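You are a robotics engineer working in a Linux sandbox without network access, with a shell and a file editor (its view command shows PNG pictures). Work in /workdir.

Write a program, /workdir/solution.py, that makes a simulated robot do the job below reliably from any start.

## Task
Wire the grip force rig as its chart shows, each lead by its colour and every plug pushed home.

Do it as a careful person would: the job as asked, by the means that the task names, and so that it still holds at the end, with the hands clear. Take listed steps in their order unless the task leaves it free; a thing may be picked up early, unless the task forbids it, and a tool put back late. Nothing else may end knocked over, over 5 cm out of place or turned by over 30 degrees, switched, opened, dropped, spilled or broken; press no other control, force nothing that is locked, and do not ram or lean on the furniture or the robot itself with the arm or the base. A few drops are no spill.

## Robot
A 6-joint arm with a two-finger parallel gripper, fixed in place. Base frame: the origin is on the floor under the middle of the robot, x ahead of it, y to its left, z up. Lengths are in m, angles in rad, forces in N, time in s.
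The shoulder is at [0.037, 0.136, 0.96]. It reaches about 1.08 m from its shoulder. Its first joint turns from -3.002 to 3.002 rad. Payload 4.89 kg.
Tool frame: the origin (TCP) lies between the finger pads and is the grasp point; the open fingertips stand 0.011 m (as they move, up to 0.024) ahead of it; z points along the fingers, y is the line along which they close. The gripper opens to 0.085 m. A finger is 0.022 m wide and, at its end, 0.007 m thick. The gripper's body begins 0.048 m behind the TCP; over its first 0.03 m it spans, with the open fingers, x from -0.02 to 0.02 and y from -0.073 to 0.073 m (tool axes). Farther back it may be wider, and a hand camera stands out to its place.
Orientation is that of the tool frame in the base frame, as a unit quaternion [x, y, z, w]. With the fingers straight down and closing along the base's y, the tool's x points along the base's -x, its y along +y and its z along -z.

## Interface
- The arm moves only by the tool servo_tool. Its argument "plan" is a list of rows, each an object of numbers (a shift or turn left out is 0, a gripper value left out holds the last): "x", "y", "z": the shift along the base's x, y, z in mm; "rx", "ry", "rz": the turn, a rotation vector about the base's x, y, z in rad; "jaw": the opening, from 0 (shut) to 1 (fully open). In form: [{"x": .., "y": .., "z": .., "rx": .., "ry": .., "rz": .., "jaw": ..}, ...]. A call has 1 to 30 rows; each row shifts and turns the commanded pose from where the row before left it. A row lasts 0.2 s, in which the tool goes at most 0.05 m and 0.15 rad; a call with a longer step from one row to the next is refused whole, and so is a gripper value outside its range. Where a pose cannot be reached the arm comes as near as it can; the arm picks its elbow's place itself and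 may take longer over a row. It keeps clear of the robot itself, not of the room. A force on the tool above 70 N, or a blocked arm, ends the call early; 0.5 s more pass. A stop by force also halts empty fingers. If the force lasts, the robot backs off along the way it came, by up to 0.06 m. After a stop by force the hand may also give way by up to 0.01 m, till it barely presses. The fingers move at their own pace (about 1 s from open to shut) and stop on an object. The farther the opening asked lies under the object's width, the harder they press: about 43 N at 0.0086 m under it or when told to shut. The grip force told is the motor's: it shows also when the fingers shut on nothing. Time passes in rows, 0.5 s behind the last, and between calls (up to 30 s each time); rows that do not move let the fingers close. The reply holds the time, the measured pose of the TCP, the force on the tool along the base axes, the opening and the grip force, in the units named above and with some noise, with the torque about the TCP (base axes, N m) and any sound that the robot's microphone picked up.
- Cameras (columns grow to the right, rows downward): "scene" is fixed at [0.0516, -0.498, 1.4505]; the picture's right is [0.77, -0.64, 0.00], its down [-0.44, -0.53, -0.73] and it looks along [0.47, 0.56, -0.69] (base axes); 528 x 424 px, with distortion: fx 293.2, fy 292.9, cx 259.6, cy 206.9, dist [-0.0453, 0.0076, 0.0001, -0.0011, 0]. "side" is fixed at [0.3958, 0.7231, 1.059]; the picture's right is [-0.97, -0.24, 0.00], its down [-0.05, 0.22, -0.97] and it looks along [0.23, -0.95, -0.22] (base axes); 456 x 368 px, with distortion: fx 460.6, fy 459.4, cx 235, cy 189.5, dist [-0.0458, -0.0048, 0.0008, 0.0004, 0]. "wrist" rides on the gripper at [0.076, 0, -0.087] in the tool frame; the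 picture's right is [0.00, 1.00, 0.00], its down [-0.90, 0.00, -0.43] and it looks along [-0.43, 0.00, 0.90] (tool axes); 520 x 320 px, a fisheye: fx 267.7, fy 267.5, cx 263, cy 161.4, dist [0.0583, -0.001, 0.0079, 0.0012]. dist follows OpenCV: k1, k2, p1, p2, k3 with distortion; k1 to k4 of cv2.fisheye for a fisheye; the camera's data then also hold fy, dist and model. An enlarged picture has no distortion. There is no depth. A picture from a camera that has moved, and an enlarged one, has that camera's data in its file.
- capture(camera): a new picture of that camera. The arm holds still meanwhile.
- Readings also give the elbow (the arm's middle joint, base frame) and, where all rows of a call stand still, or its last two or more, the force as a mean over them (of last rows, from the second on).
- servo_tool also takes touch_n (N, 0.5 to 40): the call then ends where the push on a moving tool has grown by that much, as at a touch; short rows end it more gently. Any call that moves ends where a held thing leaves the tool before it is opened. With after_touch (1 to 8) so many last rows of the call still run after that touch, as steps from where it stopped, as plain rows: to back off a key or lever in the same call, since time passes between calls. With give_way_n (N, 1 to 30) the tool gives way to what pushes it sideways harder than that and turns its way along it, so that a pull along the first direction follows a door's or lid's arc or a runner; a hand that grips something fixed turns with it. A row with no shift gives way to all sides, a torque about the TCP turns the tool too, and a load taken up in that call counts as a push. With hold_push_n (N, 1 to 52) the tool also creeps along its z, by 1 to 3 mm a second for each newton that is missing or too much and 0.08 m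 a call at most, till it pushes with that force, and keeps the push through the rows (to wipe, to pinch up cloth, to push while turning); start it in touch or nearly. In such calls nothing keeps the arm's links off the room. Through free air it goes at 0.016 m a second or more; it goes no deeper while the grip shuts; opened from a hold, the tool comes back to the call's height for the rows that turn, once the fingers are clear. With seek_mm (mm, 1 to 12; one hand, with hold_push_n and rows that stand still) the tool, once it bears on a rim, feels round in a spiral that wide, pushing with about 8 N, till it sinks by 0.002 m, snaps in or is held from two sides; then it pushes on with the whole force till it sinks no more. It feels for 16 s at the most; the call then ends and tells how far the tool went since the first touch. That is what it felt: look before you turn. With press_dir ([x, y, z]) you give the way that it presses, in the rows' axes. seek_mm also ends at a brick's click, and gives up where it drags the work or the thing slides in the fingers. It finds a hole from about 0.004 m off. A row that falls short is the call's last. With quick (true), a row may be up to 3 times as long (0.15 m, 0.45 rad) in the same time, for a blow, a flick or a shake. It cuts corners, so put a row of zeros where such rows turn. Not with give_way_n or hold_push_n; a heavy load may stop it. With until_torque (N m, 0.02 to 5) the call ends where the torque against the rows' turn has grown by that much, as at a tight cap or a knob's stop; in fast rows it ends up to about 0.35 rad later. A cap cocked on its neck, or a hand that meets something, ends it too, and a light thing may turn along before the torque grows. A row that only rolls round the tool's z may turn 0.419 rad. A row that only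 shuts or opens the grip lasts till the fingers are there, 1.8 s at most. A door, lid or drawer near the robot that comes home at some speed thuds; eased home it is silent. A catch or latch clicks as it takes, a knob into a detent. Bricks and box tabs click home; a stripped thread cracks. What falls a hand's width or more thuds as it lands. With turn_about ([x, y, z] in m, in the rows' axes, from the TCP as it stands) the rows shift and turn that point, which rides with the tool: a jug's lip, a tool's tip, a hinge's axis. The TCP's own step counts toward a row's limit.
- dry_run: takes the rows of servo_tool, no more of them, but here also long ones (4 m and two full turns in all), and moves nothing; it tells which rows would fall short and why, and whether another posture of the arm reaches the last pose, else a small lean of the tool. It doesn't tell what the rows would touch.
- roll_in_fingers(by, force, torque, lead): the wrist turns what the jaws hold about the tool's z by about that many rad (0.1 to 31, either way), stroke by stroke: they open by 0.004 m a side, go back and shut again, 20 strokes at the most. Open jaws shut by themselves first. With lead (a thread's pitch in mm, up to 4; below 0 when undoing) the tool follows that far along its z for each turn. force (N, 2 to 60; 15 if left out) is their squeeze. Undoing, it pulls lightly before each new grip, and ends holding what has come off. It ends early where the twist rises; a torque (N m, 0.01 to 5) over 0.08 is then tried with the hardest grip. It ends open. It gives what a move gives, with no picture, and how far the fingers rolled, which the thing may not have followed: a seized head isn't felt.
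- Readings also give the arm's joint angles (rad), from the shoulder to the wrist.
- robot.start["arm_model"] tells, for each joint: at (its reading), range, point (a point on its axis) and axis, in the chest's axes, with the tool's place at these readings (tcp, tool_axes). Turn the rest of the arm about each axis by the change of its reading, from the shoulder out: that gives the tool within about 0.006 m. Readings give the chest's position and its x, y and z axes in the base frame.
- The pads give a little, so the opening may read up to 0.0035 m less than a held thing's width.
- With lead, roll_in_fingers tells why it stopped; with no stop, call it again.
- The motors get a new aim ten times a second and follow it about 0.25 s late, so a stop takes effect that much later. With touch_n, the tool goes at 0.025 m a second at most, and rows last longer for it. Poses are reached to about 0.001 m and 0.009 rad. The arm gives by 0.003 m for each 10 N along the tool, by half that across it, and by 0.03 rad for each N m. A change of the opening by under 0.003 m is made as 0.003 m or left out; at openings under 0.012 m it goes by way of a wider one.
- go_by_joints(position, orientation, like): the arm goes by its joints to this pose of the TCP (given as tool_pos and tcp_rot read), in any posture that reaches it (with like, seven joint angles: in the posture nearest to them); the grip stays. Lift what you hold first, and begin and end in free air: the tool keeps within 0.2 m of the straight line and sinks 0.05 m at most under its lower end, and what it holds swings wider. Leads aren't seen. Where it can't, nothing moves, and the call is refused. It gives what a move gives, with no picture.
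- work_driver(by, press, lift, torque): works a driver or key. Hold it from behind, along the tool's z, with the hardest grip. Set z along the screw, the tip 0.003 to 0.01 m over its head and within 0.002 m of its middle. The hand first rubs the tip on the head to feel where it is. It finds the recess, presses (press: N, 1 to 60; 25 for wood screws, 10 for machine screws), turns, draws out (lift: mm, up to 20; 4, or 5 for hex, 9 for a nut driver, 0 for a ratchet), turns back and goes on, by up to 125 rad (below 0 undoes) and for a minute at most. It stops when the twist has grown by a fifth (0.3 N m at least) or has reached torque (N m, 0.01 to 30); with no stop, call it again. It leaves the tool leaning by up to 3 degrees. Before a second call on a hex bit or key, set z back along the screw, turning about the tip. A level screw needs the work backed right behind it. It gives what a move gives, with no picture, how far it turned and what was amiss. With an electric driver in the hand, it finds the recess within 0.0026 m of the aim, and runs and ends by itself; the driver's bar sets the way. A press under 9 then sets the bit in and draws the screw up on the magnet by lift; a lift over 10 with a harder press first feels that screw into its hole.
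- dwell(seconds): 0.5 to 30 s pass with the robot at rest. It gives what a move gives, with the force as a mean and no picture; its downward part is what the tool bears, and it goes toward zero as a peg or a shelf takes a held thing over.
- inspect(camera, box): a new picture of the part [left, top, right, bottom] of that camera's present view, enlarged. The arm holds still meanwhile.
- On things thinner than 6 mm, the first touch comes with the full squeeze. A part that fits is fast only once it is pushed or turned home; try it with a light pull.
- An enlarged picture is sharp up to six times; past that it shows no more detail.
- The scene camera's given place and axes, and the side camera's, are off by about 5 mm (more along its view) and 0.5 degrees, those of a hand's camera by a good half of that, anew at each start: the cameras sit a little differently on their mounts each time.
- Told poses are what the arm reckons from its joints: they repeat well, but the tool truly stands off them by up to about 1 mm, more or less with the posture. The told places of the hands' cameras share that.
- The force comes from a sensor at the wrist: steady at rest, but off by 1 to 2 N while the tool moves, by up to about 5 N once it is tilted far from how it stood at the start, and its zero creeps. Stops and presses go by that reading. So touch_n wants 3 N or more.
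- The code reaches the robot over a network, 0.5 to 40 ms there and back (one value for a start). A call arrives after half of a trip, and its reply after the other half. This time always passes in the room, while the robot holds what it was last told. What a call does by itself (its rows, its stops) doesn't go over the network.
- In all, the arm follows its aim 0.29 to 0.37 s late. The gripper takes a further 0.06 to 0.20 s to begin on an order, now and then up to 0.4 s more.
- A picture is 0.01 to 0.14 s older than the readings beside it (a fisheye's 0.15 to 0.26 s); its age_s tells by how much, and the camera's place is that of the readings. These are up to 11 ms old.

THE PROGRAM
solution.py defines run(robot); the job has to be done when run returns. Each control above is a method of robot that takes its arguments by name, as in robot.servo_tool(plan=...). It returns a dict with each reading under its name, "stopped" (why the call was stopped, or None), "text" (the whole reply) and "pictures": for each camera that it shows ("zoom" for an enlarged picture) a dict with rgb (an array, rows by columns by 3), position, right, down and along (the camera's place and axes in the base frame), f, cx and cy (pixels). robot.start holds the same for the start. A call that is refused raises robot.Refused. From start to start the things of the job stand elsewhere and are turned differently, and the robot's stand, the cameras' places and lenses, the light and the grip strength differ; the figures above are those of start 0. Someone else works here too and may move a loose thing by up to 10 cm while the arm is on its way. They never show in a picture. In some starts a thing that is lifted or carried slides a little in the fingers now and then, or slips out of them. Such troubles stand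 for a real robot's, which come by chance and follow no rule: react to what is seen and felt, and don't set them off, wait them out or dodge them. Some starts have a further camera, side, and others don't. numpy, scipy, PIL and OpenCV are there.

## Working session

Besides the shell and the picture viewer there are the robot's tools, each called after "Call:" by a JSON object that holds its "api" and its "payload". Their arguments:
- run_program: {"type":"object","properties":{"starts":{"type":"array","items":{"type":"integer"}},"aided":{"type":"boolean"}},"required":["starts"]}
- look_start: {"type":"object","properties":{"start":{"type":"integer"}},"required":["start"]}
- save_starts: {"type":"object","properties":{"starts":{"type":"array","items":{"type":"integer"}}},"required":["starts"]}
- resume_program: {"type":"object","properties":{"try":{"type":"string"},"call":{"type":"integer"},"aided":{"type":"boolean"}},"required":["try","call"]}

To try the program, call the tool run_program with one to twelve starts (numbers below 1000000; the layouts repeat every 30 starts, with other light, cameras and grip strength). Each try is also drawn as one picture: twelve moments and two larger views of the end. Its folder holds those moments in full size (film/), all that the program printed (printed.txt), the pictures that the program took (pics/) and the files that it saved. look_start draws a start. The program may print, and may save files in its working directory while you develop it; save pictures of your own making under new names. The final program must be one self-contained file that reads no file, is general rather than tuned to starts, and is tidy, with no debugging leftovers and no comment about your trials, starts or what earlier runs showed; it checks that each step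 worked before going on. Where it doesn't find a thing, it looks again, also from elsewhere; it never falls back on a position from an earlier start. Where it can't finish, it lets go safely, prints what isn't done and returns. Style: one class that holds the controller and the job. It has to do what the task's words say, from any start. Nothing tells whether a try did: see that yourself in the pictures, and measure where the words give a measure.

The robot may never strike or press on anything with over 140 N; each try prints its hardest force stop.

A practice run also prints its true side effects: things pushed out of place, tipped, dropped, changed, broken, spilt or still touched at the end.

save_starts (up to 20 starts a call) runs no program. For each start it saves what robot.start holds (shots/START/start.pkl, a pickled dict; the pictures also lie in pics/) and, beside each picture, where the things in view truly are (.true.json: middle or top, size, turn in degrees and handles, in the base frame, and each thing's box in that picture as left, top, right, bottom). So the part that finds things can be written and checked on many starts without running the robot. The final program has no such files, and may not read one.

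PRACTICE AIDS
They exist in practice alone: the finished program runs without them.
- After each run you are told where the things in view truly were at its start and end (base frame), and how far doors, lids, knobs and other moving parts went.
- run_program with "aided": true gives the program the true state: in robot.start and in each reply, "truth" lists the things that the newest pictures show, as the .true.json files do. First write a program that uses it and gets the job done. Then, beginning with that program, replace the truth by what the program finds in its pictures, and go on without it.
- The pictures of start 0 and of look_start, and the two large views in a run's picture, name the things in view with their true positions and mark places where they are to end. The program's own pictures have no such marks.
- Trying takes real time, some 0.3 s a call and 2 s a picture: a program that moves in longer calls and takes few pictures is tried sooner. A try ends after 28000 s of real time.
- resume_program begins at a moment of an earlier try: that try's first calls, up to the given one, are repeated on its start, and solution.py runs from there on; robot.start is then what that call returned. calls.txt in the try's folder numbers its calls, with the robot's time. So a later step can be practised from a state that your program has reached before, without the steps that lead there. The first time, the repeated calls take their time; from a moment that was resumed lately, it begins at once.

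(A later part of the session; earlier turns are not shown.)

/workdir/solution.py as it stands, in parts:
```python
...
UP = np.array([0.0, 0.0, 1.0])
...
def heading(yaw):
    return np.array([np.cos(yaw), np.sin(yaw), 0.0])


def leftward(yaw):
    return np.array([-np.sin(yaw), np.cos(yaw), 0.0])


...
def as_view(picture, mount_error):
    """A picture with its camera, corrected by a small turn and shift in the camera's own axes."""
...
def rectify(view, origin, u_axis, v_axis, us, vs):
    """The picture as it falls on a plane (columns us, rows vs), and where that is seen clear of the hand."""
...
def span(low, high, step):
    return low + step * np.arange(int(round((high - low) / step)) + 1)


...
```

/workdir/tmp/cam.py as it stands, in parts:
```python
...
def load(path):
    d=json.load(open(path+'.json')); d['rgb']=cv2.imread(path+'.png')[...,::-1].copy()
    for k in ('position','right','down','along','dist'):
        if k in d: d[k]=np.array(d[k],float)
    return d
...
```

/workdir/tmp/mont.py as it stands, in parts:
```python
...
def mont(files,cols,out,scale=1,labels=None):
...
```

View /workdir/tmp/a.png

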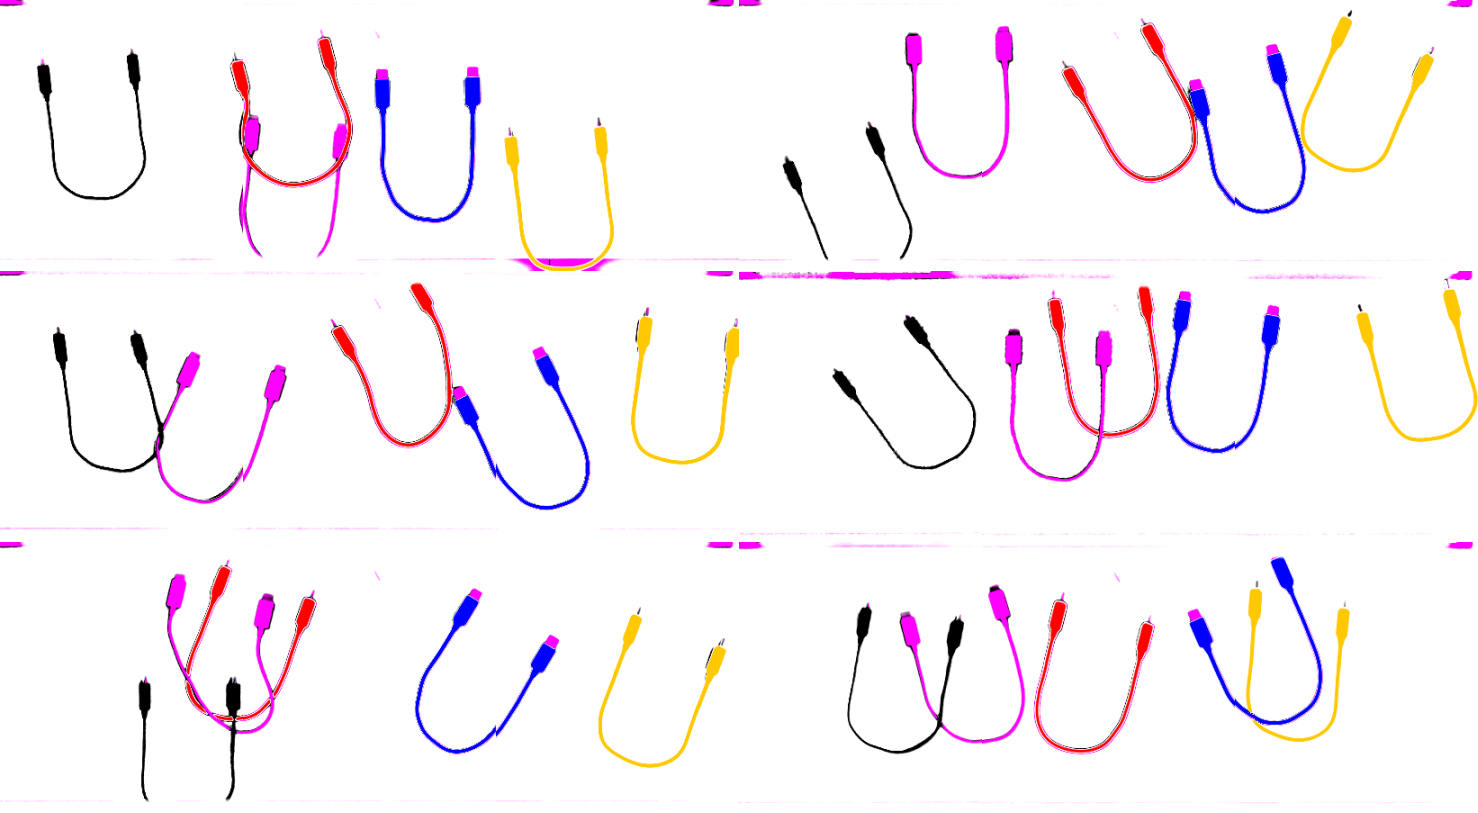

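```bash
cd /workdir && cat src/p1.py
```

```text
"""Wires the grip force rig: reads the chart, finds sockets and plugs, and pushes each plug home."""
from itertools import product
from types import SimpleNamespace

import cv2
import numpy as np
from scipy.optimize import least_squares
from scipy.spatial.transform import Rotation

UP = np.array([0.0, 0.0, 1.0])
FULL_OPENING = 0.085
FINGER_REACH = 0.0238       # nearly shut fingertips, ahead of the TCP
FINGER_WIDTH = 0.022

# The rig, from its left end as the robot faces it.
SOCKET_AT = np.array([0.0, 0.110, 0.215, 0.265, 0.315, 0.365, 0.460, 0.550, 0.604, 0.697])
SOCKET_KIND = ["barrel", "flat", "barrel", "flat", "jack", "square", "jack", "square", "jack", "jack"]
HOLE_SIZE = {"barrel": (0.0066, 0.0066), "flat": (0.0134, 0.0057), "square": (0.0132, 0.0091),
             "jack": (0.0046, 0.0046)}
PLATE_SIZE = (0.026, 0.022)
SOCKET_HEIGHT = 0.039       # over the table
BOX_HEIGHT = 0.072
MARKER_AT = np.array([0.110, 0.460, 0.697])     # the teal, purple and orange boxes
MARKER_HUE = ((156, 200, 0.38), (245, 300, 0.25), (14, 36, 0.68))   # hue range and least saturation


class JobError(Exception):
    """The job cannot go on."""


# ---------------------------------------------------------------- geometry

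def heading(yaw):
    return np.array([np.cos(yaw), np.sin(yaw), 0.0])


def leftward(yaw):
    return np.array([-np.sin(yaw), np.cos(yaw), 0.0])


def wrap(angle):
    return (angle + np.pi) % (2 * np.pi) - np.pi


def hand_turn(yaw, pitch=0.0):
    """Fingers down and closing across the heading; a positive pitch swings them toward the heading."""
    return Rotation.from_euler("ZY", [yaw, np.pi - pitch])


def as_view(picture, mount_error):
    """A picture with its camera, corrected by a small turn and shift in the camera's own axes."""
    axes = np.array([picture["right"], picture["down"], picture["along"]], float)
    return SimpleNamespace(
        picture=picture, rgb=picture.get("rgb"),
        axes=Rotation.from_rotvec(mount_error[:3]).as_matrix() @ axes,
        position=np.asarray(picture["position"], float) + mount_error[3:] @ axes,
        focal=np.array([picture["f"], picture.get("fy", picture["f"])]),
        centre=np.array([picture["cx"], picture["cy"]]),
        fisheye=np.asarray(picture["dist"]) if picture.get("model") == "fisheye" else None)


def project(view, points):
    local = (np.asarray(points) - view.position) @ view.axes.T
    if view.fisheye is None:
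        return view.centre + view.focal * local[..., :2] / np.maximum(local[..., 2:], 1e-6)
    radius = np.linalg.norm(local[..., :2], axis=-1, keepdims=True) + 1e-12
    angle = np.arctan2(radius, local[..., 2:])
    bent = angle * np.polyval([*view.fisheye[::-1], 1.0], angle ** 2)
    return view.centre + view.focal * local[..., :2] / radius * bent


def rectify(view, origin, u_axis, v_axis, us, vs):
    """The picture as it falls on a plane (columns us, rows vs), and where that is seen clear of the hand."""
    points = origin + us[None, :, None] * u_axis + vs[:, None, None] * v_axis
    pixels = project(view, points).astype(np.float32)
    image = cv2.remap(view.rgb.astype(np.float32), pixels[..., 0], pixels[..., 1], cv2.INTER_LINEAR,
                      borderMode=cv2.BORDER_REPLICATE)
    height, width = view.rgb.shape[:2]
    inside = np.all((pixels >= 0) & (pixels <= [width - 1, height - 1]), axis=-1)
    local = (points - view.position) @ view.axes.T
    return image, inside, local[..., 1] < 0.06 * local[..., 2]


def span(low, high, step):
    return low + step * np.arange(int(round((high - low) / step)) + 1)


# ---------------------------------------------------------------- the rig and its chart

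def marker_rows(rgb, strictness):
    """Pixel places of teal, purple and orange patches that stand in one row, the longest row first."""
    unlettered = cv2.morphologyEx(cv2.GaussianBlur(rgb, (0, 0), 0.7), cv2.MORPH_OPEN, np.ones((9, 9), np.uint8))
    hsv = cv2.cvtColor(unlettered.astype(np.float32) / 255, cv2.COLOR_RGB2HSV)
    patches = []
    for low, high, saturation in MARKER_HUE:
        mask = (hsv[..., 0] > low) & (hsv[..., 0] < high) & (hsv[..., 2] > 0.1)
        mask &= hsv[..., 1] > strictness * saturation
        mask = cv2.morphologyEx(mask.astype(np.uint8), cv2.MORPH_CLOSE, np.ones((7, 7), np.uint8))
        mask = cv2.morphologyEx(mask, cv2.MORPH_OPEN, np.ones((5, 5), np.uint8))
        hulls = [cv2.convexHull(c) for c in cv2.findContours(mask, cv2.RETR_EXTERNAL, cv2.CHAIN_APPROX_NONE)[0]]
        found = []
        for hull in sorted(hulls, key=cv2.contourArea, reverse=True)[:4]:
            m = cv2.moments(hull)
            found.append(SimpleNamespace(at=np.array([m["m10"], m["m01"]]) / m["m00"], size=np.sqrt(m["m00"]),
                                         outline=hull[:, 0].astype(float)))
        patches.append(found)
    rows = []
    for row in product(*patches):
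        line, inner = row[2].at - row[0].at, row[1].at - row[0].at
        length = np.linalg.norm(line)
        share = inner @ line / length ** 2
        if (0.42 < share < 0.75 and np.linalg.norm(inner - share * line) < 0.07 * length
                and all(0.07 < patch.size / length < 0.24 for patch in row)):
            rows.append((length, row))
    return [row for _, row in sorted(rows, key=lambda entry: -entry[0])]


def any_marker_rows(rgb):
    return marker_rows(rgb, 1.0)[:2] + marker_rows(rgb, 0.6)[:2]


def socket_places(rig):
    """The mouths of the sockets; a rig is the place of the first mouth and the heading into it."""
    return rig[:3] - SOCKET_AT[:, None] * leftward(rig[3])


def rig_from_markers(view, row):
    def misfit(rig):
        middles = rig[:3] - MARKER_AT[:, None] * leftward(rig[3]) + 0.03 * heading(rig[3]) + 0.003 * UP
        return (project(view, middles) - [patch.at for patch in row]).ravel()

    yaw = np.arctan2(view.axes[2, 1], view.axes[2, 0])
    guess = view.position + 0.4 * view.axes[2] - 0.2 * UP + 0.35 * leftward(yaw)
    return least_squares(misfit, [*guess, yaw]).x


def hole_template(kind, step):
    us, vs = np.meshgrid(span(-0.0105, 0.0105, step), span(-0.009, 0.009, step))
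    width, height = HOLE_SIZE[kind]
    if kind in ("barrel", "jack"):
        hole = np.hypot(us, vs) < width / 2
    else:
        hole = (abs(us) < width / 2) & (abs(vs) < height / 2)
    return cv2.GaussianBlur((~hole).astype(np.float32), (0, 0), 0.0005 / step)


def hole_scores(view, mouth, yaw, kind, reach, step):
    """How well a hole of that kind fits at each shift (rightward, downward) from the expected mouth."""
    image, inside, clear = rectify(view, mouth, -leftward(yaw), -UP, span(-reach - 0.0105, reach + 0.0105, step),
                                   span(-reach - 0.009, reach + 0.009, step))
    template = hole_template(kind, step)
    scores = cv2.matchTemplate(image.mean(axis=2), template, cv2.TM_CCOEFF_NORMED)
    hidden = cv2.matchTemplate((~(inside & clear)).astype(np.float32), np.ones_like(template), cv2.TM_CCORR)
    return np.where(hidden > 0.5, 0.0, scores)


def hole_middle(view, mouth, yaw, kind, slack=0.0015):
    """The middle of the dark hole near that mouth, on the face's plane; None if no such hole shows."""
    step = 0.0001
    width, height = HOLE_SIZE[kind]
    us = span(-width / 2 - slack - 0.001, width / 2 + slack + 0.001, step)
    vs = span(-height / 2 - slack - 0.001, height / 2 + slack + 0.001, step)
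    image, inside, _ = rectify(view, mouth, -leftward(yaw), -UP, us, vs)
    grey = cv2.GaussianBlur(image.mean(axis=2), (0, 0), 1.5)
    dark, light = np.percentile(grey, [4, 75])
    count, _, stats, middles = cv2.connectedComponentsWithStats((grey < 0.6 * dark + 0.4 * light).astype(np.uint8))
    if not inside.all() or light < 1.5 * dark:
        return None
    for (left, top, wide, high, _), (column, row) in zip(stats[1:count], middles[1:count]):
        framed = left > 0 and top > 0 and left + wide < len(us) and top + high < len(vs)
        if framed and abs(wide * step - width) < 0.0014 and abs(high * step - height) < 0.0014:
            return mouth - (us[0] + column * step) * leftward(yaw) - (vs[0] + row * step) * UP
    return None


def sight_sockets(view, rig, reach):
    """The pixel of each socket that shows, by its number."""
    step = 0.0005
    mouths = socket_places(rig)
    scores = np.array([hole_scores(view, mouth, rig[3], kind, reach, step)
                       for mouth, kind in zip(mouths, SOCKET_KIND)])
    loose = np.ones((9, 13), np.uint8)
    agreed = sum(cv2.dilate(np.maximum(score, 0) ** 3, loose) for score in scores.astype(np.float32))
    agreed = cv2.GaussianBlur(agreed, (0, 0), 2)
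    near = cv2.dilate((agreed == agreed.max()).astype(np.uint8), loose, iterations=2)
    pixels = {}
    for number, score in enumerate(scores * near):
        if score.max() > 0.6:
            row, column = np.unravel_index(score.argmax(), score.shape)
            rough = mouths[number] - (column * step - reach) * leftward(rig[3]) - (row * step - reach) * UP
            middle = hole_middle(view, rough, rig[3], SOCKET_KIND[number])
            if middle is not None:
                pixels[number] = project(view, middle)
    return pixels


def fit_rig(sightings, rig):
    """The rig's place and the hand camera's mounting error that best explain all sightings of sockets."""
    def misfit(values):
        mouths = socket_places(values[:4])
        parts = [(values[:4] - rig) / [0.1, 0.1, 0.1, 0.2], values[4:7] / 0.01, values[7:] / 0.004]
        for picture, pixels in sightings:
            view, seen = as_view(picture, values[4:]), mouths[list(pixels)]
            metres = np.linalg.norm(seen - view.position, axis=1, keepdims=True) / view.focal
            parts.append(((project(view, seen) - list(pixels.values())) * metres).ravel() / 0.0003)
        return np.concatenate(parts)

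    fit = least_squares(misfit, [*rig, *np.zeros(6)], loss="soft_l1", x_scale=0.001)
    return fit.x[:4], fit.x[4:], 0.0003 * np.sqrt(np.mean(fit.fun[10:] ** 2))


def ink_colour(ratio):
    """The lead colour that a printed patch stands for, from its ratio to the paper."""
    red, green, blue = ratio
    if max(ratio) > 1.6 * min(ratio) and max(ratio) > 0.45:
        return "blue" if blue > red else "yellow" if green > 0.6 * red else "red"
    return "black" if np.mean(ratio) < 0.45 else "grey"


def chart_wiring(rgb, row):
    """The colour of the plug drawn under each socket, from left to right; None if the chart is not legible."""
    teal, _, orange = row
    along = orange.at - teal.at
    below = np.array([-along[1], along[0]]) / np.linalg.norm(along)
    feet = [patch.at + below * np.percentile((patch.outline - patch.at) @ below, 100) for patch in (teal, orange)]
    shares = np.linspace(-0.34, 1.1, 720)[:, None]
    sizes = teal.size + shares * (orange.size - teal.size)
    lines = np.array([feet[0] + shares * (feet[1] - feet[0]) + below * sizes * depth
                      for depth in (0.12, 0.15, 0.18)], np.float32)
    strip = cv2.remap(rgb.astype(np.float32), lines[..., 0], lines[..., 1], cv2.INTER_LINEAR).mean(axis=0)
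    ratio = strip / np.percentile(strip, 75, axis=0)
    edges = np.flatnonzero(np.diff((ratio.min(axis=1) < 0.82).astype(int), prepend=0, append=0)).reshape(-1, 2)
    runs = [(first, last) for first, last in edges if first > 0 and last < len(strip) and 8 < last - first < 32]
    wiring = [ink_colour(np.median(ratio[first + 3:last - 3], axis=0)) for first, last in runs]
    if len(wiring) != len(SOCKET_AT) or any(wiring.count(colour) != 2 for colour in wiring):
        return None
    return wiring
```

```bash
cd /workdir && cat src/p2.py src/c1.py src/d1.py; cat tmp/t4.py; cat tmp/mont.py; ls runs
```

```text
# ---------------------------------------------------------------- leads on the table

COLOURS = ("black", "grey", "red", "blue", "yellow")
PLUGS = {   # the body's width and height and the length and width of the pin in front of it
    "barrel": SimpleNamespace(width=0.013, height=0.012, pin=0.0095, pin_width=0.0055),
    "flat": SimpleNamespace(width=0.016, height=0.010, pin=0.009, pin_width=0.012),
    "square": SimpleNamespace(width=0.015, height=0.013, pin=0.013, pin_width=0.012),
    "jack": SimpleNamespace(width=0.012, height=0.012, pin=0.014, pin_width=0.0035)}
BODY_LENGTH = 0.030
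SLEEVE_LENGTH = 0.009
CORD_WIDTH = 0.004
MAP_HEIGHT = 0.009          # top views are drawn on the plane this far over the table


def ramp(values, low, high):
    return np.clip((values - low) / (high - low), 0, 1)


def local_median(values, step):
    """The median over some six centimetres round each pixel, of values that lie near their overall median."""
    middle = np.median(values)
    coarse = cv2.resize(values - middle, None, fx=step / 0.002, fy=step / 0.002, interpolation=cv2.INTER_AREA)
    gain = 120 / np.clip(np.percentile(abs(coarse), 90), 0.2, None)
    coarse = cv2.medianBlur(np.clip(128.5 + gain * coarse, 0, 255).astype(np.uint8), 31).astype(np.float32)
    return middle + (cv2.resize(cv2.GaussianBlur(coarse, (0, 0), 1.5), values.shape[::-1]) - 128) / gain


def tints(image):
    """Lightness, lack of green, and red over blue, as logarithms: shade changes only the first."""
    red, green, blue = np.moveaxis(np.log(image + 4), -1, 0)
    return (red + green + blue) / 3, (red + blue) / 2 - green, red - blue


def colour_shares(image, step):
    """How much each pixel of a top view looks like each lead colour, judged against the table round it."""
    channels = tints(cv2.GaussianBlur(image, (0, 0), 0.0005 / step))
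    grounds = [local_median(channel, step) for channel in channels]
    light, ungreen, warm = (channel - ground for channel, ground in zip(channels, grounds))
    table = ramp(-grounds[1], 0.04, 0.08)
    red = ramp(ungreen, 0.25, 0.45) * ramp(warm, 0.2, 0.5)
    blue = ramp(-warm, 0.3, 0.6)
    yellow = ramp(warm, 0.45, 0.8) * ramp(-ungreen, -0.05, 0.05)
    plain = ramp(cv2.GaussianBlur(ungreen, (0, 0), 0.0005 / step), 0.035, 0.085) * ramp(-abs(warm), -0.3, -0.18)
    black = np.maximum(plain * ramp(-light, 0.15, 0.3), ramp(-light, 0.75, 0.95) * ramp(-abs(warm), -0.3, -0.18))
    grey = plain * ramp(light, -0.3, -0.15)
    return {colour: share * table for colour, share in zip(COLOURS, (black, grey, red, blue, yellow))}


def plug_template(shape, angle, step):
    """Weights that sum to one on a plug whose body's middle is at their centre, pointing at that angle."""
    columns, rows = np.meshgrid(span(-0.032, 0.032, step), span(-0.032, 0.032, step))
    ahead = -rows * np.cos(angle) - columns * np.sin(angle)
    aside = abs(rows * np.sin(angle) - columns * np.cos(angle))

    def box(rear, front, half_width):
        return np.clip(np.minimum.reduce([ahead - rear, front - ahead, half_width - aside]) / step + 0.5, 0, 1)

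    half = BODY_LENGTH / 2
    solid = np.maximum(box(-half, half, shape.width / 2), box(-half - SLEEVE_LENGTH - 0.005, 0, 0.0025))
    unsure = np.maximum(box(0, half + shape.pin, shape.pin_width / 2), box(-0.04, 0, 0.0042))
    empty = box(-half - 0.012, half + shape.pin + 0.003, shape.width / 2 + 0.004) * (1 - solid) * (1 - unsure)
    return (solid / solid.sum() - empty / empty.sum()).astype(np.float32)


def best_plugs(share, shape, step, angles, count):
    """Score, column, row and angle (to the left of the picture's up) of the best places for a plug."""
    scores = np.array([cv2.filter2D(share.astype(np.float32), -1, plug_template(shape, angle, step),
                                    borderType=cv2.BORDER_CONSTANT) for angle in angles])
    best, found = scores.max(axis=0), []
    for _ in range(count):
        row, column = np.unravel_index(best.argmax(), best.shape)
        found.append((float(best[row, column]), column, row, angles[scores[:, row, column].argmax()]))
        cv2.circle(best, (int(column), int(row)), int(0.017 / step), -1.0, -1)
    return found


class RigWirer:
    """Moves the arm, keeps what has been found out about the rig, and does the job."""

    def __init__(self, robot):
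        self.robot = robot
        self.mount_error = np.zeros(6)
        self.rig = None
        self.wiring = None
        self.take_reading(robot.start)
        self.lens = {key: value for key, value in robot.start["pictures"]["wrist"].items() if key != "rgb"}
        self.picture_size = np.array(robot.start["pictures"]["wrist"]["rgb"].shape[1::-1])
        self.camera_offset = self.turn.inv().apply(self.lens["position"] - self.position)
        self.camera_axes = self.turn.inv().apply([self.lens[axis] for axis in ("right", "down", "along")])

    # ------------------------------------------------------------ the arm

    def take_reading(self, reply):
        self.reading = reply
        self.position = np.array(reply["tool_pos"], float)
        self.turn = Rotation.from_quat(reply["tcp_rot"])
        self.force = np.array(reply.get("mean force", reply["wrist_force"]), float)

    def servo(self, rows, **options):
        self.take_reading(self.robot.servo_tool(plan=rows, **options))
        return self.reading["stopped"]

    def travel(self, *poses, step=0.035, opening=None, **options):
        """Goes through the poses (place, turn) in straight lines; returns why it stopped early, or None."""
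        rows, place, turn = [], self.position, self.turn
        for next_place, next_turn in poses:
            shift, twist = next_place - place, (next_turn * turn.inv()).as_rotvec()
            count = int(max(np.linalg.norm(shift) / step, np.linalg.norm(twist) / 0.12)) + 1
            row = dict(zip(("x", "y", "z", "rx", "ry", "rz"), map(float, [*shift * 1000 / count, *twist / count])))
            if opening is not None:
                row["jaw"] = opening / FULL_OPENING
            rows += [row] * count
            place, turn = next_place, next_turn
        rows += [{"x": 0.0}] * 2
        for first in range(0, len(rows), 30):
            stopped = self.servo(rows[first:first + 30], **options)
            if stopped:
                return stopped
        return None

    # ------------------------------------------------------------ the hand's camera

    def camera_pose(self, place, yaw, pitch):
        """The tool's pose that puts the camera at that place."""
        turn = hand_turn(yaw, pitch)
        return place - turn.apply(self.camera_offset), turn

    def zoom(self, middle, half):
        """An enlarged view round a pixel of the hand's camera."""
        middle = np.clip(middle, 8, self.picture_size - 8)
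        half = np.minimum(half, np.minimum(middle, self.picture_size - middle))
        box = [int(round(edge)) for edge in (*(middle - half), *(middle + half))]
        return as_view(self.robot.inspect(camera="wrist", box=box)["pictures"]["zoom"], self.mount_error)

    def look_at(self, point, radius):
        """An enlarged view of what lies within the radius of a point."""
        axes = dict(zip(("right", "down", "along"), self.turn.apply(self.camera_axes)))
        camera = {**self.lens, **axes, "position": self.position + self.turn.apply(self.camera_offset)}
        view = as_view(camera, self.mount_error)
        half = view.focal[0] * np.arctan(radius / np.linalg.norm(point - view.position))
        return self.zoom(project(view, point), half)

    # ------------------------------------------------------------ the rig and its chart

    def on_rig(self, along, out, height):
        """A point by its way along the rig, its distance out from the face and its height over the table."""
        yaw = self.rig[3]
        return self.rig[:3] - along * leftward(yaw) - out * heading(yaw) + (height - SOCKET_HEIGHT) * UP

    def find_rig(self):
        """Looks over the table from one stand after another till the rig is found and measured."""
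        for bearing, reach, height, pitch in ((-0.2, 0.45, 1.12, 0.6), (0.2, 0.4, 1.2, 0.6), (-0.6, 0.4, 1.2, 0.6),
                                              (-0.2, 0.3, 1.25, 0.7), (0.7, 0.35, 1.2, 0.7)):
            self.travel(self.camera_pose(reach * heading(bearing) + height * UP, 0.6 * bearing, pitch),
                        opening=FULL_OPENING)
            view = as_view(self.robot.capture(camera="wrist")["pictures"]["wrist"], self.mount_error)
            rows = any_marker_rows(view.rgb)
            if rows and self.measure_rig(rig_from_markers(view, rows[0])):
                return
        raise JobError("the rig was not found")

    def read_chart(self):
        """Reads which colour goes to which socket off the chart behind the rig."""
        for along, out, height in ((0.36, 0.2, 0.32), (0.2, 0.25, 0.3), (0.52, 0.25, 0.3), (0.36, 0.32, 0.36)):
            self.travel(self.camera_pose(self.on_rig(along, out, height), self.rig[3], 1.0), opening=FULL_OPENING)
            wide = self.look_at(self.on_rig(along, -0.35, 0.19), 0.36)
            for row in any_marker_rows(wide.rgb):
                ray = np.array([*(0.6 * row[0].at + 0.4 * row[2].at - wide.centre) / wide.focal, 1.0]) @ wide.axes
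                spread = np.linalg.norm(row[2].at - row[0].at) / wide.focal[0]
                near = self.look_at(wide.position + ray, 0.85 * spread)
                for enlarged in any_marker_rows(near.rgb):
                    self.wiring = chart_wiring(near.rgb, enlarged)
                    if self.wiring:
                        return
        raise JobError("the chart could not be read")

    def measure_rig(self, rough):
        """Sights the sockets from several sides, which also shows how the camera sits on the hand."""
        self.rig, sightings = rough, []
        for along, swing, pitch, distance in ((0.35, 0.0, 0.6, 0.36), (0.6, 0.0, 0.45, 0.24), (0.55, -0.45, 0.3, 0.24),
                                              (0.36, 0.45, 0.3, 0.24), (0.22, -0.45, 0.3, 0.24), (0.1, 0.0, 0.45, 0.24)):
            target, yaw = self.on_rig(along, 0, SOCKET_HEIGHT), self.rig[3] + swing
            slope = pitch + 0.36
            eye = target + distance * (np.cos(slope) * UP - np.sin(slope) * heading(yaw))
            self.travel(self.camera_pose(eye, yaw, pitch))
            view = self.look_at(target, 0.55 * distance)
            pixels = sight_sockets(view, self.rig, 0.012 if sightings else 0.035)
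            if len(pixels) >= 2:
                sightings.append((view.picture, pixels))
                self.rig, self.mount_error, misfit = fit_rig(sightings, self.rig)
        self.sightings = sightings
        if len(sightings) >= 4 and misfit < 0.001:
            return True
        self.rig, self.mount_error = None, np.zeros(6)
        return False

import pickle
def run(robot):
    w=RigWirer(robot)
    w.find_rig()
    try: w.read_chart()
    except JobError as e: print(e)
    print(w.wiring and ''.join(c[-1] for c in w.wiring),w.rig.round(4),round(fit_rig(w.sightings,w.rig)[2]*1000,2))
    V=[]
    for a in (0.07,0.35,0.63):
        w.travel(w.camera_pose(w.on_rig(a,0.18,0.42),w.rig[3],-0.08))
        V.append(w.look_at(w.on_rig(a,0.18,0),0.2).picture)
    T={}
    for t in w.robot.capture(camera='scene')['truth']:
        T[(t['name'],tuple(t['centre']))]=t
    for t in robot.start['truth']:
        T[(t['name'],tuple(t['centre']))]=t
    pickle.dump(dict(rig=w.rig,err=w.mount_error,sight=w.sightings,V=V,T=list(T.values())),open('data.pkl','wb'))
import sys,glob,pickle,time;sys.path.insert(0,'tmp');sys.path.insert(0,'.')
from mont import *
from solution import *
ims=[]
C=dict(black=(0,0,0),grey=(255,0,255),red=(255,0,0),blue=(0,0,255),yellow=(255,200,0))
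K=dict(zip(COLOURS,'barrel flat jack square jack'.split()))
for s in (0,3,10,11,12,14):
    D=pickle.load(open(f'runs/009_start{s}/data.pkl','rb')); rig=D['rig']; t0=time.time()
    us=span(-0.12,0.82,0.001); vs=span(0.0,0.3,0.001); out={c:np.zeros((len(vs),len(us))) for c in C}; best=np.full((len(vs),len(us)),9.)
    for p,a in zip(D['V'],(0.07,0.35,0.63)):
        v=as_view(p,D['err']); im,ins,cl=rectify(v,rig[:3]-0.030*UP,-leftward(rig[3]),-heading(rig[3]),us,vs)
        sh=colour_shares(im,0.001)
        d=np.where(ins&cl,abs(us-a)[None],9); m=d<best; best[m]=d[m]
        for c in C: out[c][m]=sh[c][m]
    o=np.full((len(vs),len(us),3),255.); L=[]
    for c in COLOURS:
        o+=out[c][...,None]*(np.array(C[c])-255.)
        B=best_plugs(out[c],PLUGS[K[c]],0.001,np.radians(np.arange(-180,180,6)),3)
        for sc,col,row,an in B[:2]:
            P=rig[:3]-us[col]*leftward(rig[3])-vs[row]*heading(rig[3]); T=min((t for t in D['T'] if t['name']==c+' plug'),key=lambda t:np.linalg.norm(t['centre'][:2]-P[:2]))
            a=np.radians(T['yaw']+90); e=P-T['centre']+heading(a)*(PLUGS[K[c]].pin-0.009)/2
            L.append(f"{sc:.2f}({e@heading(a)*1000:.0f},{e@leftward(a)*1000:.0f},{np.degrees(wrap(an-a)):.0f})")
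        L.append(f'[{B[2][0]:.2f}]')
    print(s,' '.join(L),round(time.time()-t0,1))
    ims.append(np.clip(o[:,60:-60,::-1],0,255).astype(np.uint8))
mont(ims,2,'tmp/a.png',0.9)
import cv2,numpy as np,sys
def mont(files,cols,out,scale=1,labels=None):
    ims=[cv2.imread(f) if isinstance(f,str) else f for f in files]
    ims=[cv2.resize(i,None,fx=scale,fy=scale,interpolation=cv2.INTER_CUBIC if scale>1 else cv2.INTER_AREA) for i in ims]
    h=max(i.shape[0] for i in ims);w=max(i.shape[1] for i in ims)
    rows=(len(ims)+cols-1)//cols
    M=np.zeros((rows*h,cols*w,3),np.uint8)
    for k,i in enumerate(ims):
        r,c=divmod(k,cols)
        M[r*h:r*h+i.shape[0],c*w:c*w+i.shape[1]]=i
        if labels: cv2.putText(M,str(labels[k]),(c*w+4,r*h+18),0,0.6,(0,255,255),2)
    cv2.imwrite(out,M)
002_start1
004_start0
005_start1
005_start2
005_start3
005_start4
005_start5
005_start6
006_start0
007_start0
008_start0
008_start1
008_start10
008_start11
008_start12
008_start14
008_start19
008_start27
008_start3
008_start7
009_start0
009_start10
009_start11
009_start12
009_start14
009_start3
```

```bash
cd /workdir && cat > tmp/t6.py <<'E'
import sys,glob,pickle,time;sys.path.insert(0,'tmp');sys.path.insert(0,'.')
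from mont import *
from solution import *
ims=[]
for s in (0,3,10,11,12,14):
    D=pickle.load(open(f'runs/009_start{s}/data.pkl','rb')); rig=D['rig']
    us=span(-0.12,0.82,0.001); vs=span(-0.03,0.32,0.001); out=np.zeros((len(vs),len(us),3)); best=np.full((len(vs),len(us)),9.)
    for p,a in zip(D['V'],(0.07,0.35,0.63)):
        v=as_view(p,D['err']); im,ins,cl=rectify(v,rig[:3]-0.030*UP,-leftward(rig[3]),-heading(rig[3]),us,vs)
        d=np.where(ins&cl,abs(us-a)[None],9); m=d<best; best[m]=d[m]; out[m]=im[m]
    ims.append(np.clip(out[...,::-1],0,255).astype(np.uint8))
mont(ims,2,'tmp/a.png',0.9)
E
python tmp/t6.py; cat shots/0/pics/000_scene.true.json | head -c 2500; cat runs/007_start0/calls.txt | head -50
```

```text
{"time_s": 0.0, "things": [{"name": "black lead", "centre": [0.592, 0.166, 0.743], "corners": [[0.666, 0.125, 0.746], [0.654, 0.224, 0.746], [0.556, 0.205, 0.742], [0.563, 0.124, 0.742]], "top_z": 0.746, "box": [241, 173, 278, 197]}, {"name": "black plug", "centre": [0.677, 0.227, 0.746], "size": [0.013, 0.012, 0.048], "yaw": -83.0, "tilt": 90, "foot_top_z": [0.74, 0.752], "box": [258, 168, 267, 174]}, {"name": "black plug", "centre": [0.689, 0.127, 0.746], "size": [0.013, 0.012, 0.048], "yaw": -83.0, "tilt": 90, "foot_top_z": [0.74, 0.752], "box": [277, 178, 286, 185]}, {"name": "grey lead", "centre": [0.518, -0.044, 0.743], "corners": [[0.592, -0.001, 0.745], [0.485, -0.006, 0.742], [0.474, -0.072, 0.742], [0.582, -0.101, 0.745]], "top_z": 0.745, "box": [263, 211, 306, 241]}, {"name": "grey plug", "centre": [0.614, -0.004, 0.745], "size": [0.017, 0.01, 0.048], "yaw": -96.0, "tilt": 90, "foot_top_z": [0.74, 0.75], "box": [287, 204, 298, 212]}, {"name": "grey plug", "centre": [0.603, -0.103, 0.745], "size": [0.017, 0.01, 0.048], "yaw": -96.0, "tilt":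 90, "foot_top_z": [0.74, 0.75], "box": [305, 222, 317, 230]}, {"name": "red lead", "centre": [0.607, -0.057, 0.749], "corners": [[0.684, -0.094, 0.746], [0.66, 0.003, 0.746], [0.566, -0.025, 0.749], [0.586, -0.102, 0.752]], "top_z": 0.752, "box": [285, 201, 325, 228]}, {"name": "red plug", "centre": [0.683, 0.009, 0.746], "size": [0.012, 0.012, 0.053], "yaw": -76.0, "tilt": 90, "foot_top_z": [0.74, 0.752], "box": [299, 194, 307, 202]}, {"name": "red plug", "centre": [0.708, -0.088, 0.746], "size": [0.012, 0.012, 0.053], "yaw": -76.0, "tilt": 90, "foot_top_z": [0.74, 0.752], "box": [324, 204, 332, 214]}, {"name": "blue lead", "centre": [0.57, -0.202, 0.743], "corners": [[0.641, -0.25, 0.746], [0.639, -0.15, 0.746], [0.534, -0.168, 0.742], [0.53, -0.234, 0.742]], "top_z": 0.747, "box": [310, 229, 355, 264]}, {"name": "blue plug", "centre": [0.663, -0.15, 0.746], "size": [0.015, 0.013, 0.052], "yaw": -89.0, "tilt": 90, "foot_top_z": [0.74, 0.753], "box": [328, 220, 340, 229]}, {"name": "blue plug", "centre": [0.665, -0.25, 0.746], "size": [0.015, 0.013, 0.052], "yaw": -89.0, "tilt": 90, "foot_top_z": [0.74, 0.753], "box": [353, 237, 365, 248]}, {"name": "yellow lead", "centre": [0.512, -0.352, 0.743], "corners": [[0.586, -0.394, 0.746], [0.575, -0.295, 0.746], [0.469, -0.32, 0.742], [0.481, -0.395, 0.742]], "top_z": 0.746, "box": [336, 267, 386, 314]}, {"name": "yellow plug", "centre": [0.599, -0.292, 0.746], "si1 3.3 s servo_tool
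2 3.3 s inspect
3 4.8 s servo_tool
4 4.8 s inspect
5 7.1 s servo_tool
6 7.1 s inspect
7 8.6 s servo_tool
8 8.6 s inspect
9 10.5 s servo_tool
10 10.5 s inspect
11 12.0 s servo_tool
12 12.0 s inspect
13 14.1 s servo_tool
14 14.1 s inspect
15 15.6 s servo_tool
16 15.6 s inspect
17 17.5 s servo_tool
18 17.5 s inspect
19 19.0 s servo_tool
20 19.0 s inspect
21 22.7 s servo_tool
22 22.7 s inspect
23 24.2 s servo_tool
24 24.2 s inspect
25 25.9 s servo_tool
26 25.9 s inspect
27 27.4 s servo_tool
28 27.4 s inspect
29 29.1 s servo_tool
30 31.7 s servo_tool
31 33.0 s servo_tool
32 34.6 s servo_tool
33 34.7 s inspect
34 36.0 s servo_tool
35 36.0 s inspect
36 37.5 s servo_tool
37 37.5 s inspect
38 38.8 s servo_tool
39 38.8 s inspect
40 39.9 s servo_tool
41 42.7 s servo_tool
42 44.0 s servo_tool
43 45.0 s servo_tool
44 47.8 s servo_tool
45 49.1 s servo_tool
46 50.2 s servo_tool
47 52.8 s servo_tool
48 54.1 s servo_tool
49 55.2 s servo_tool
50 57.9 s servo_tool
```

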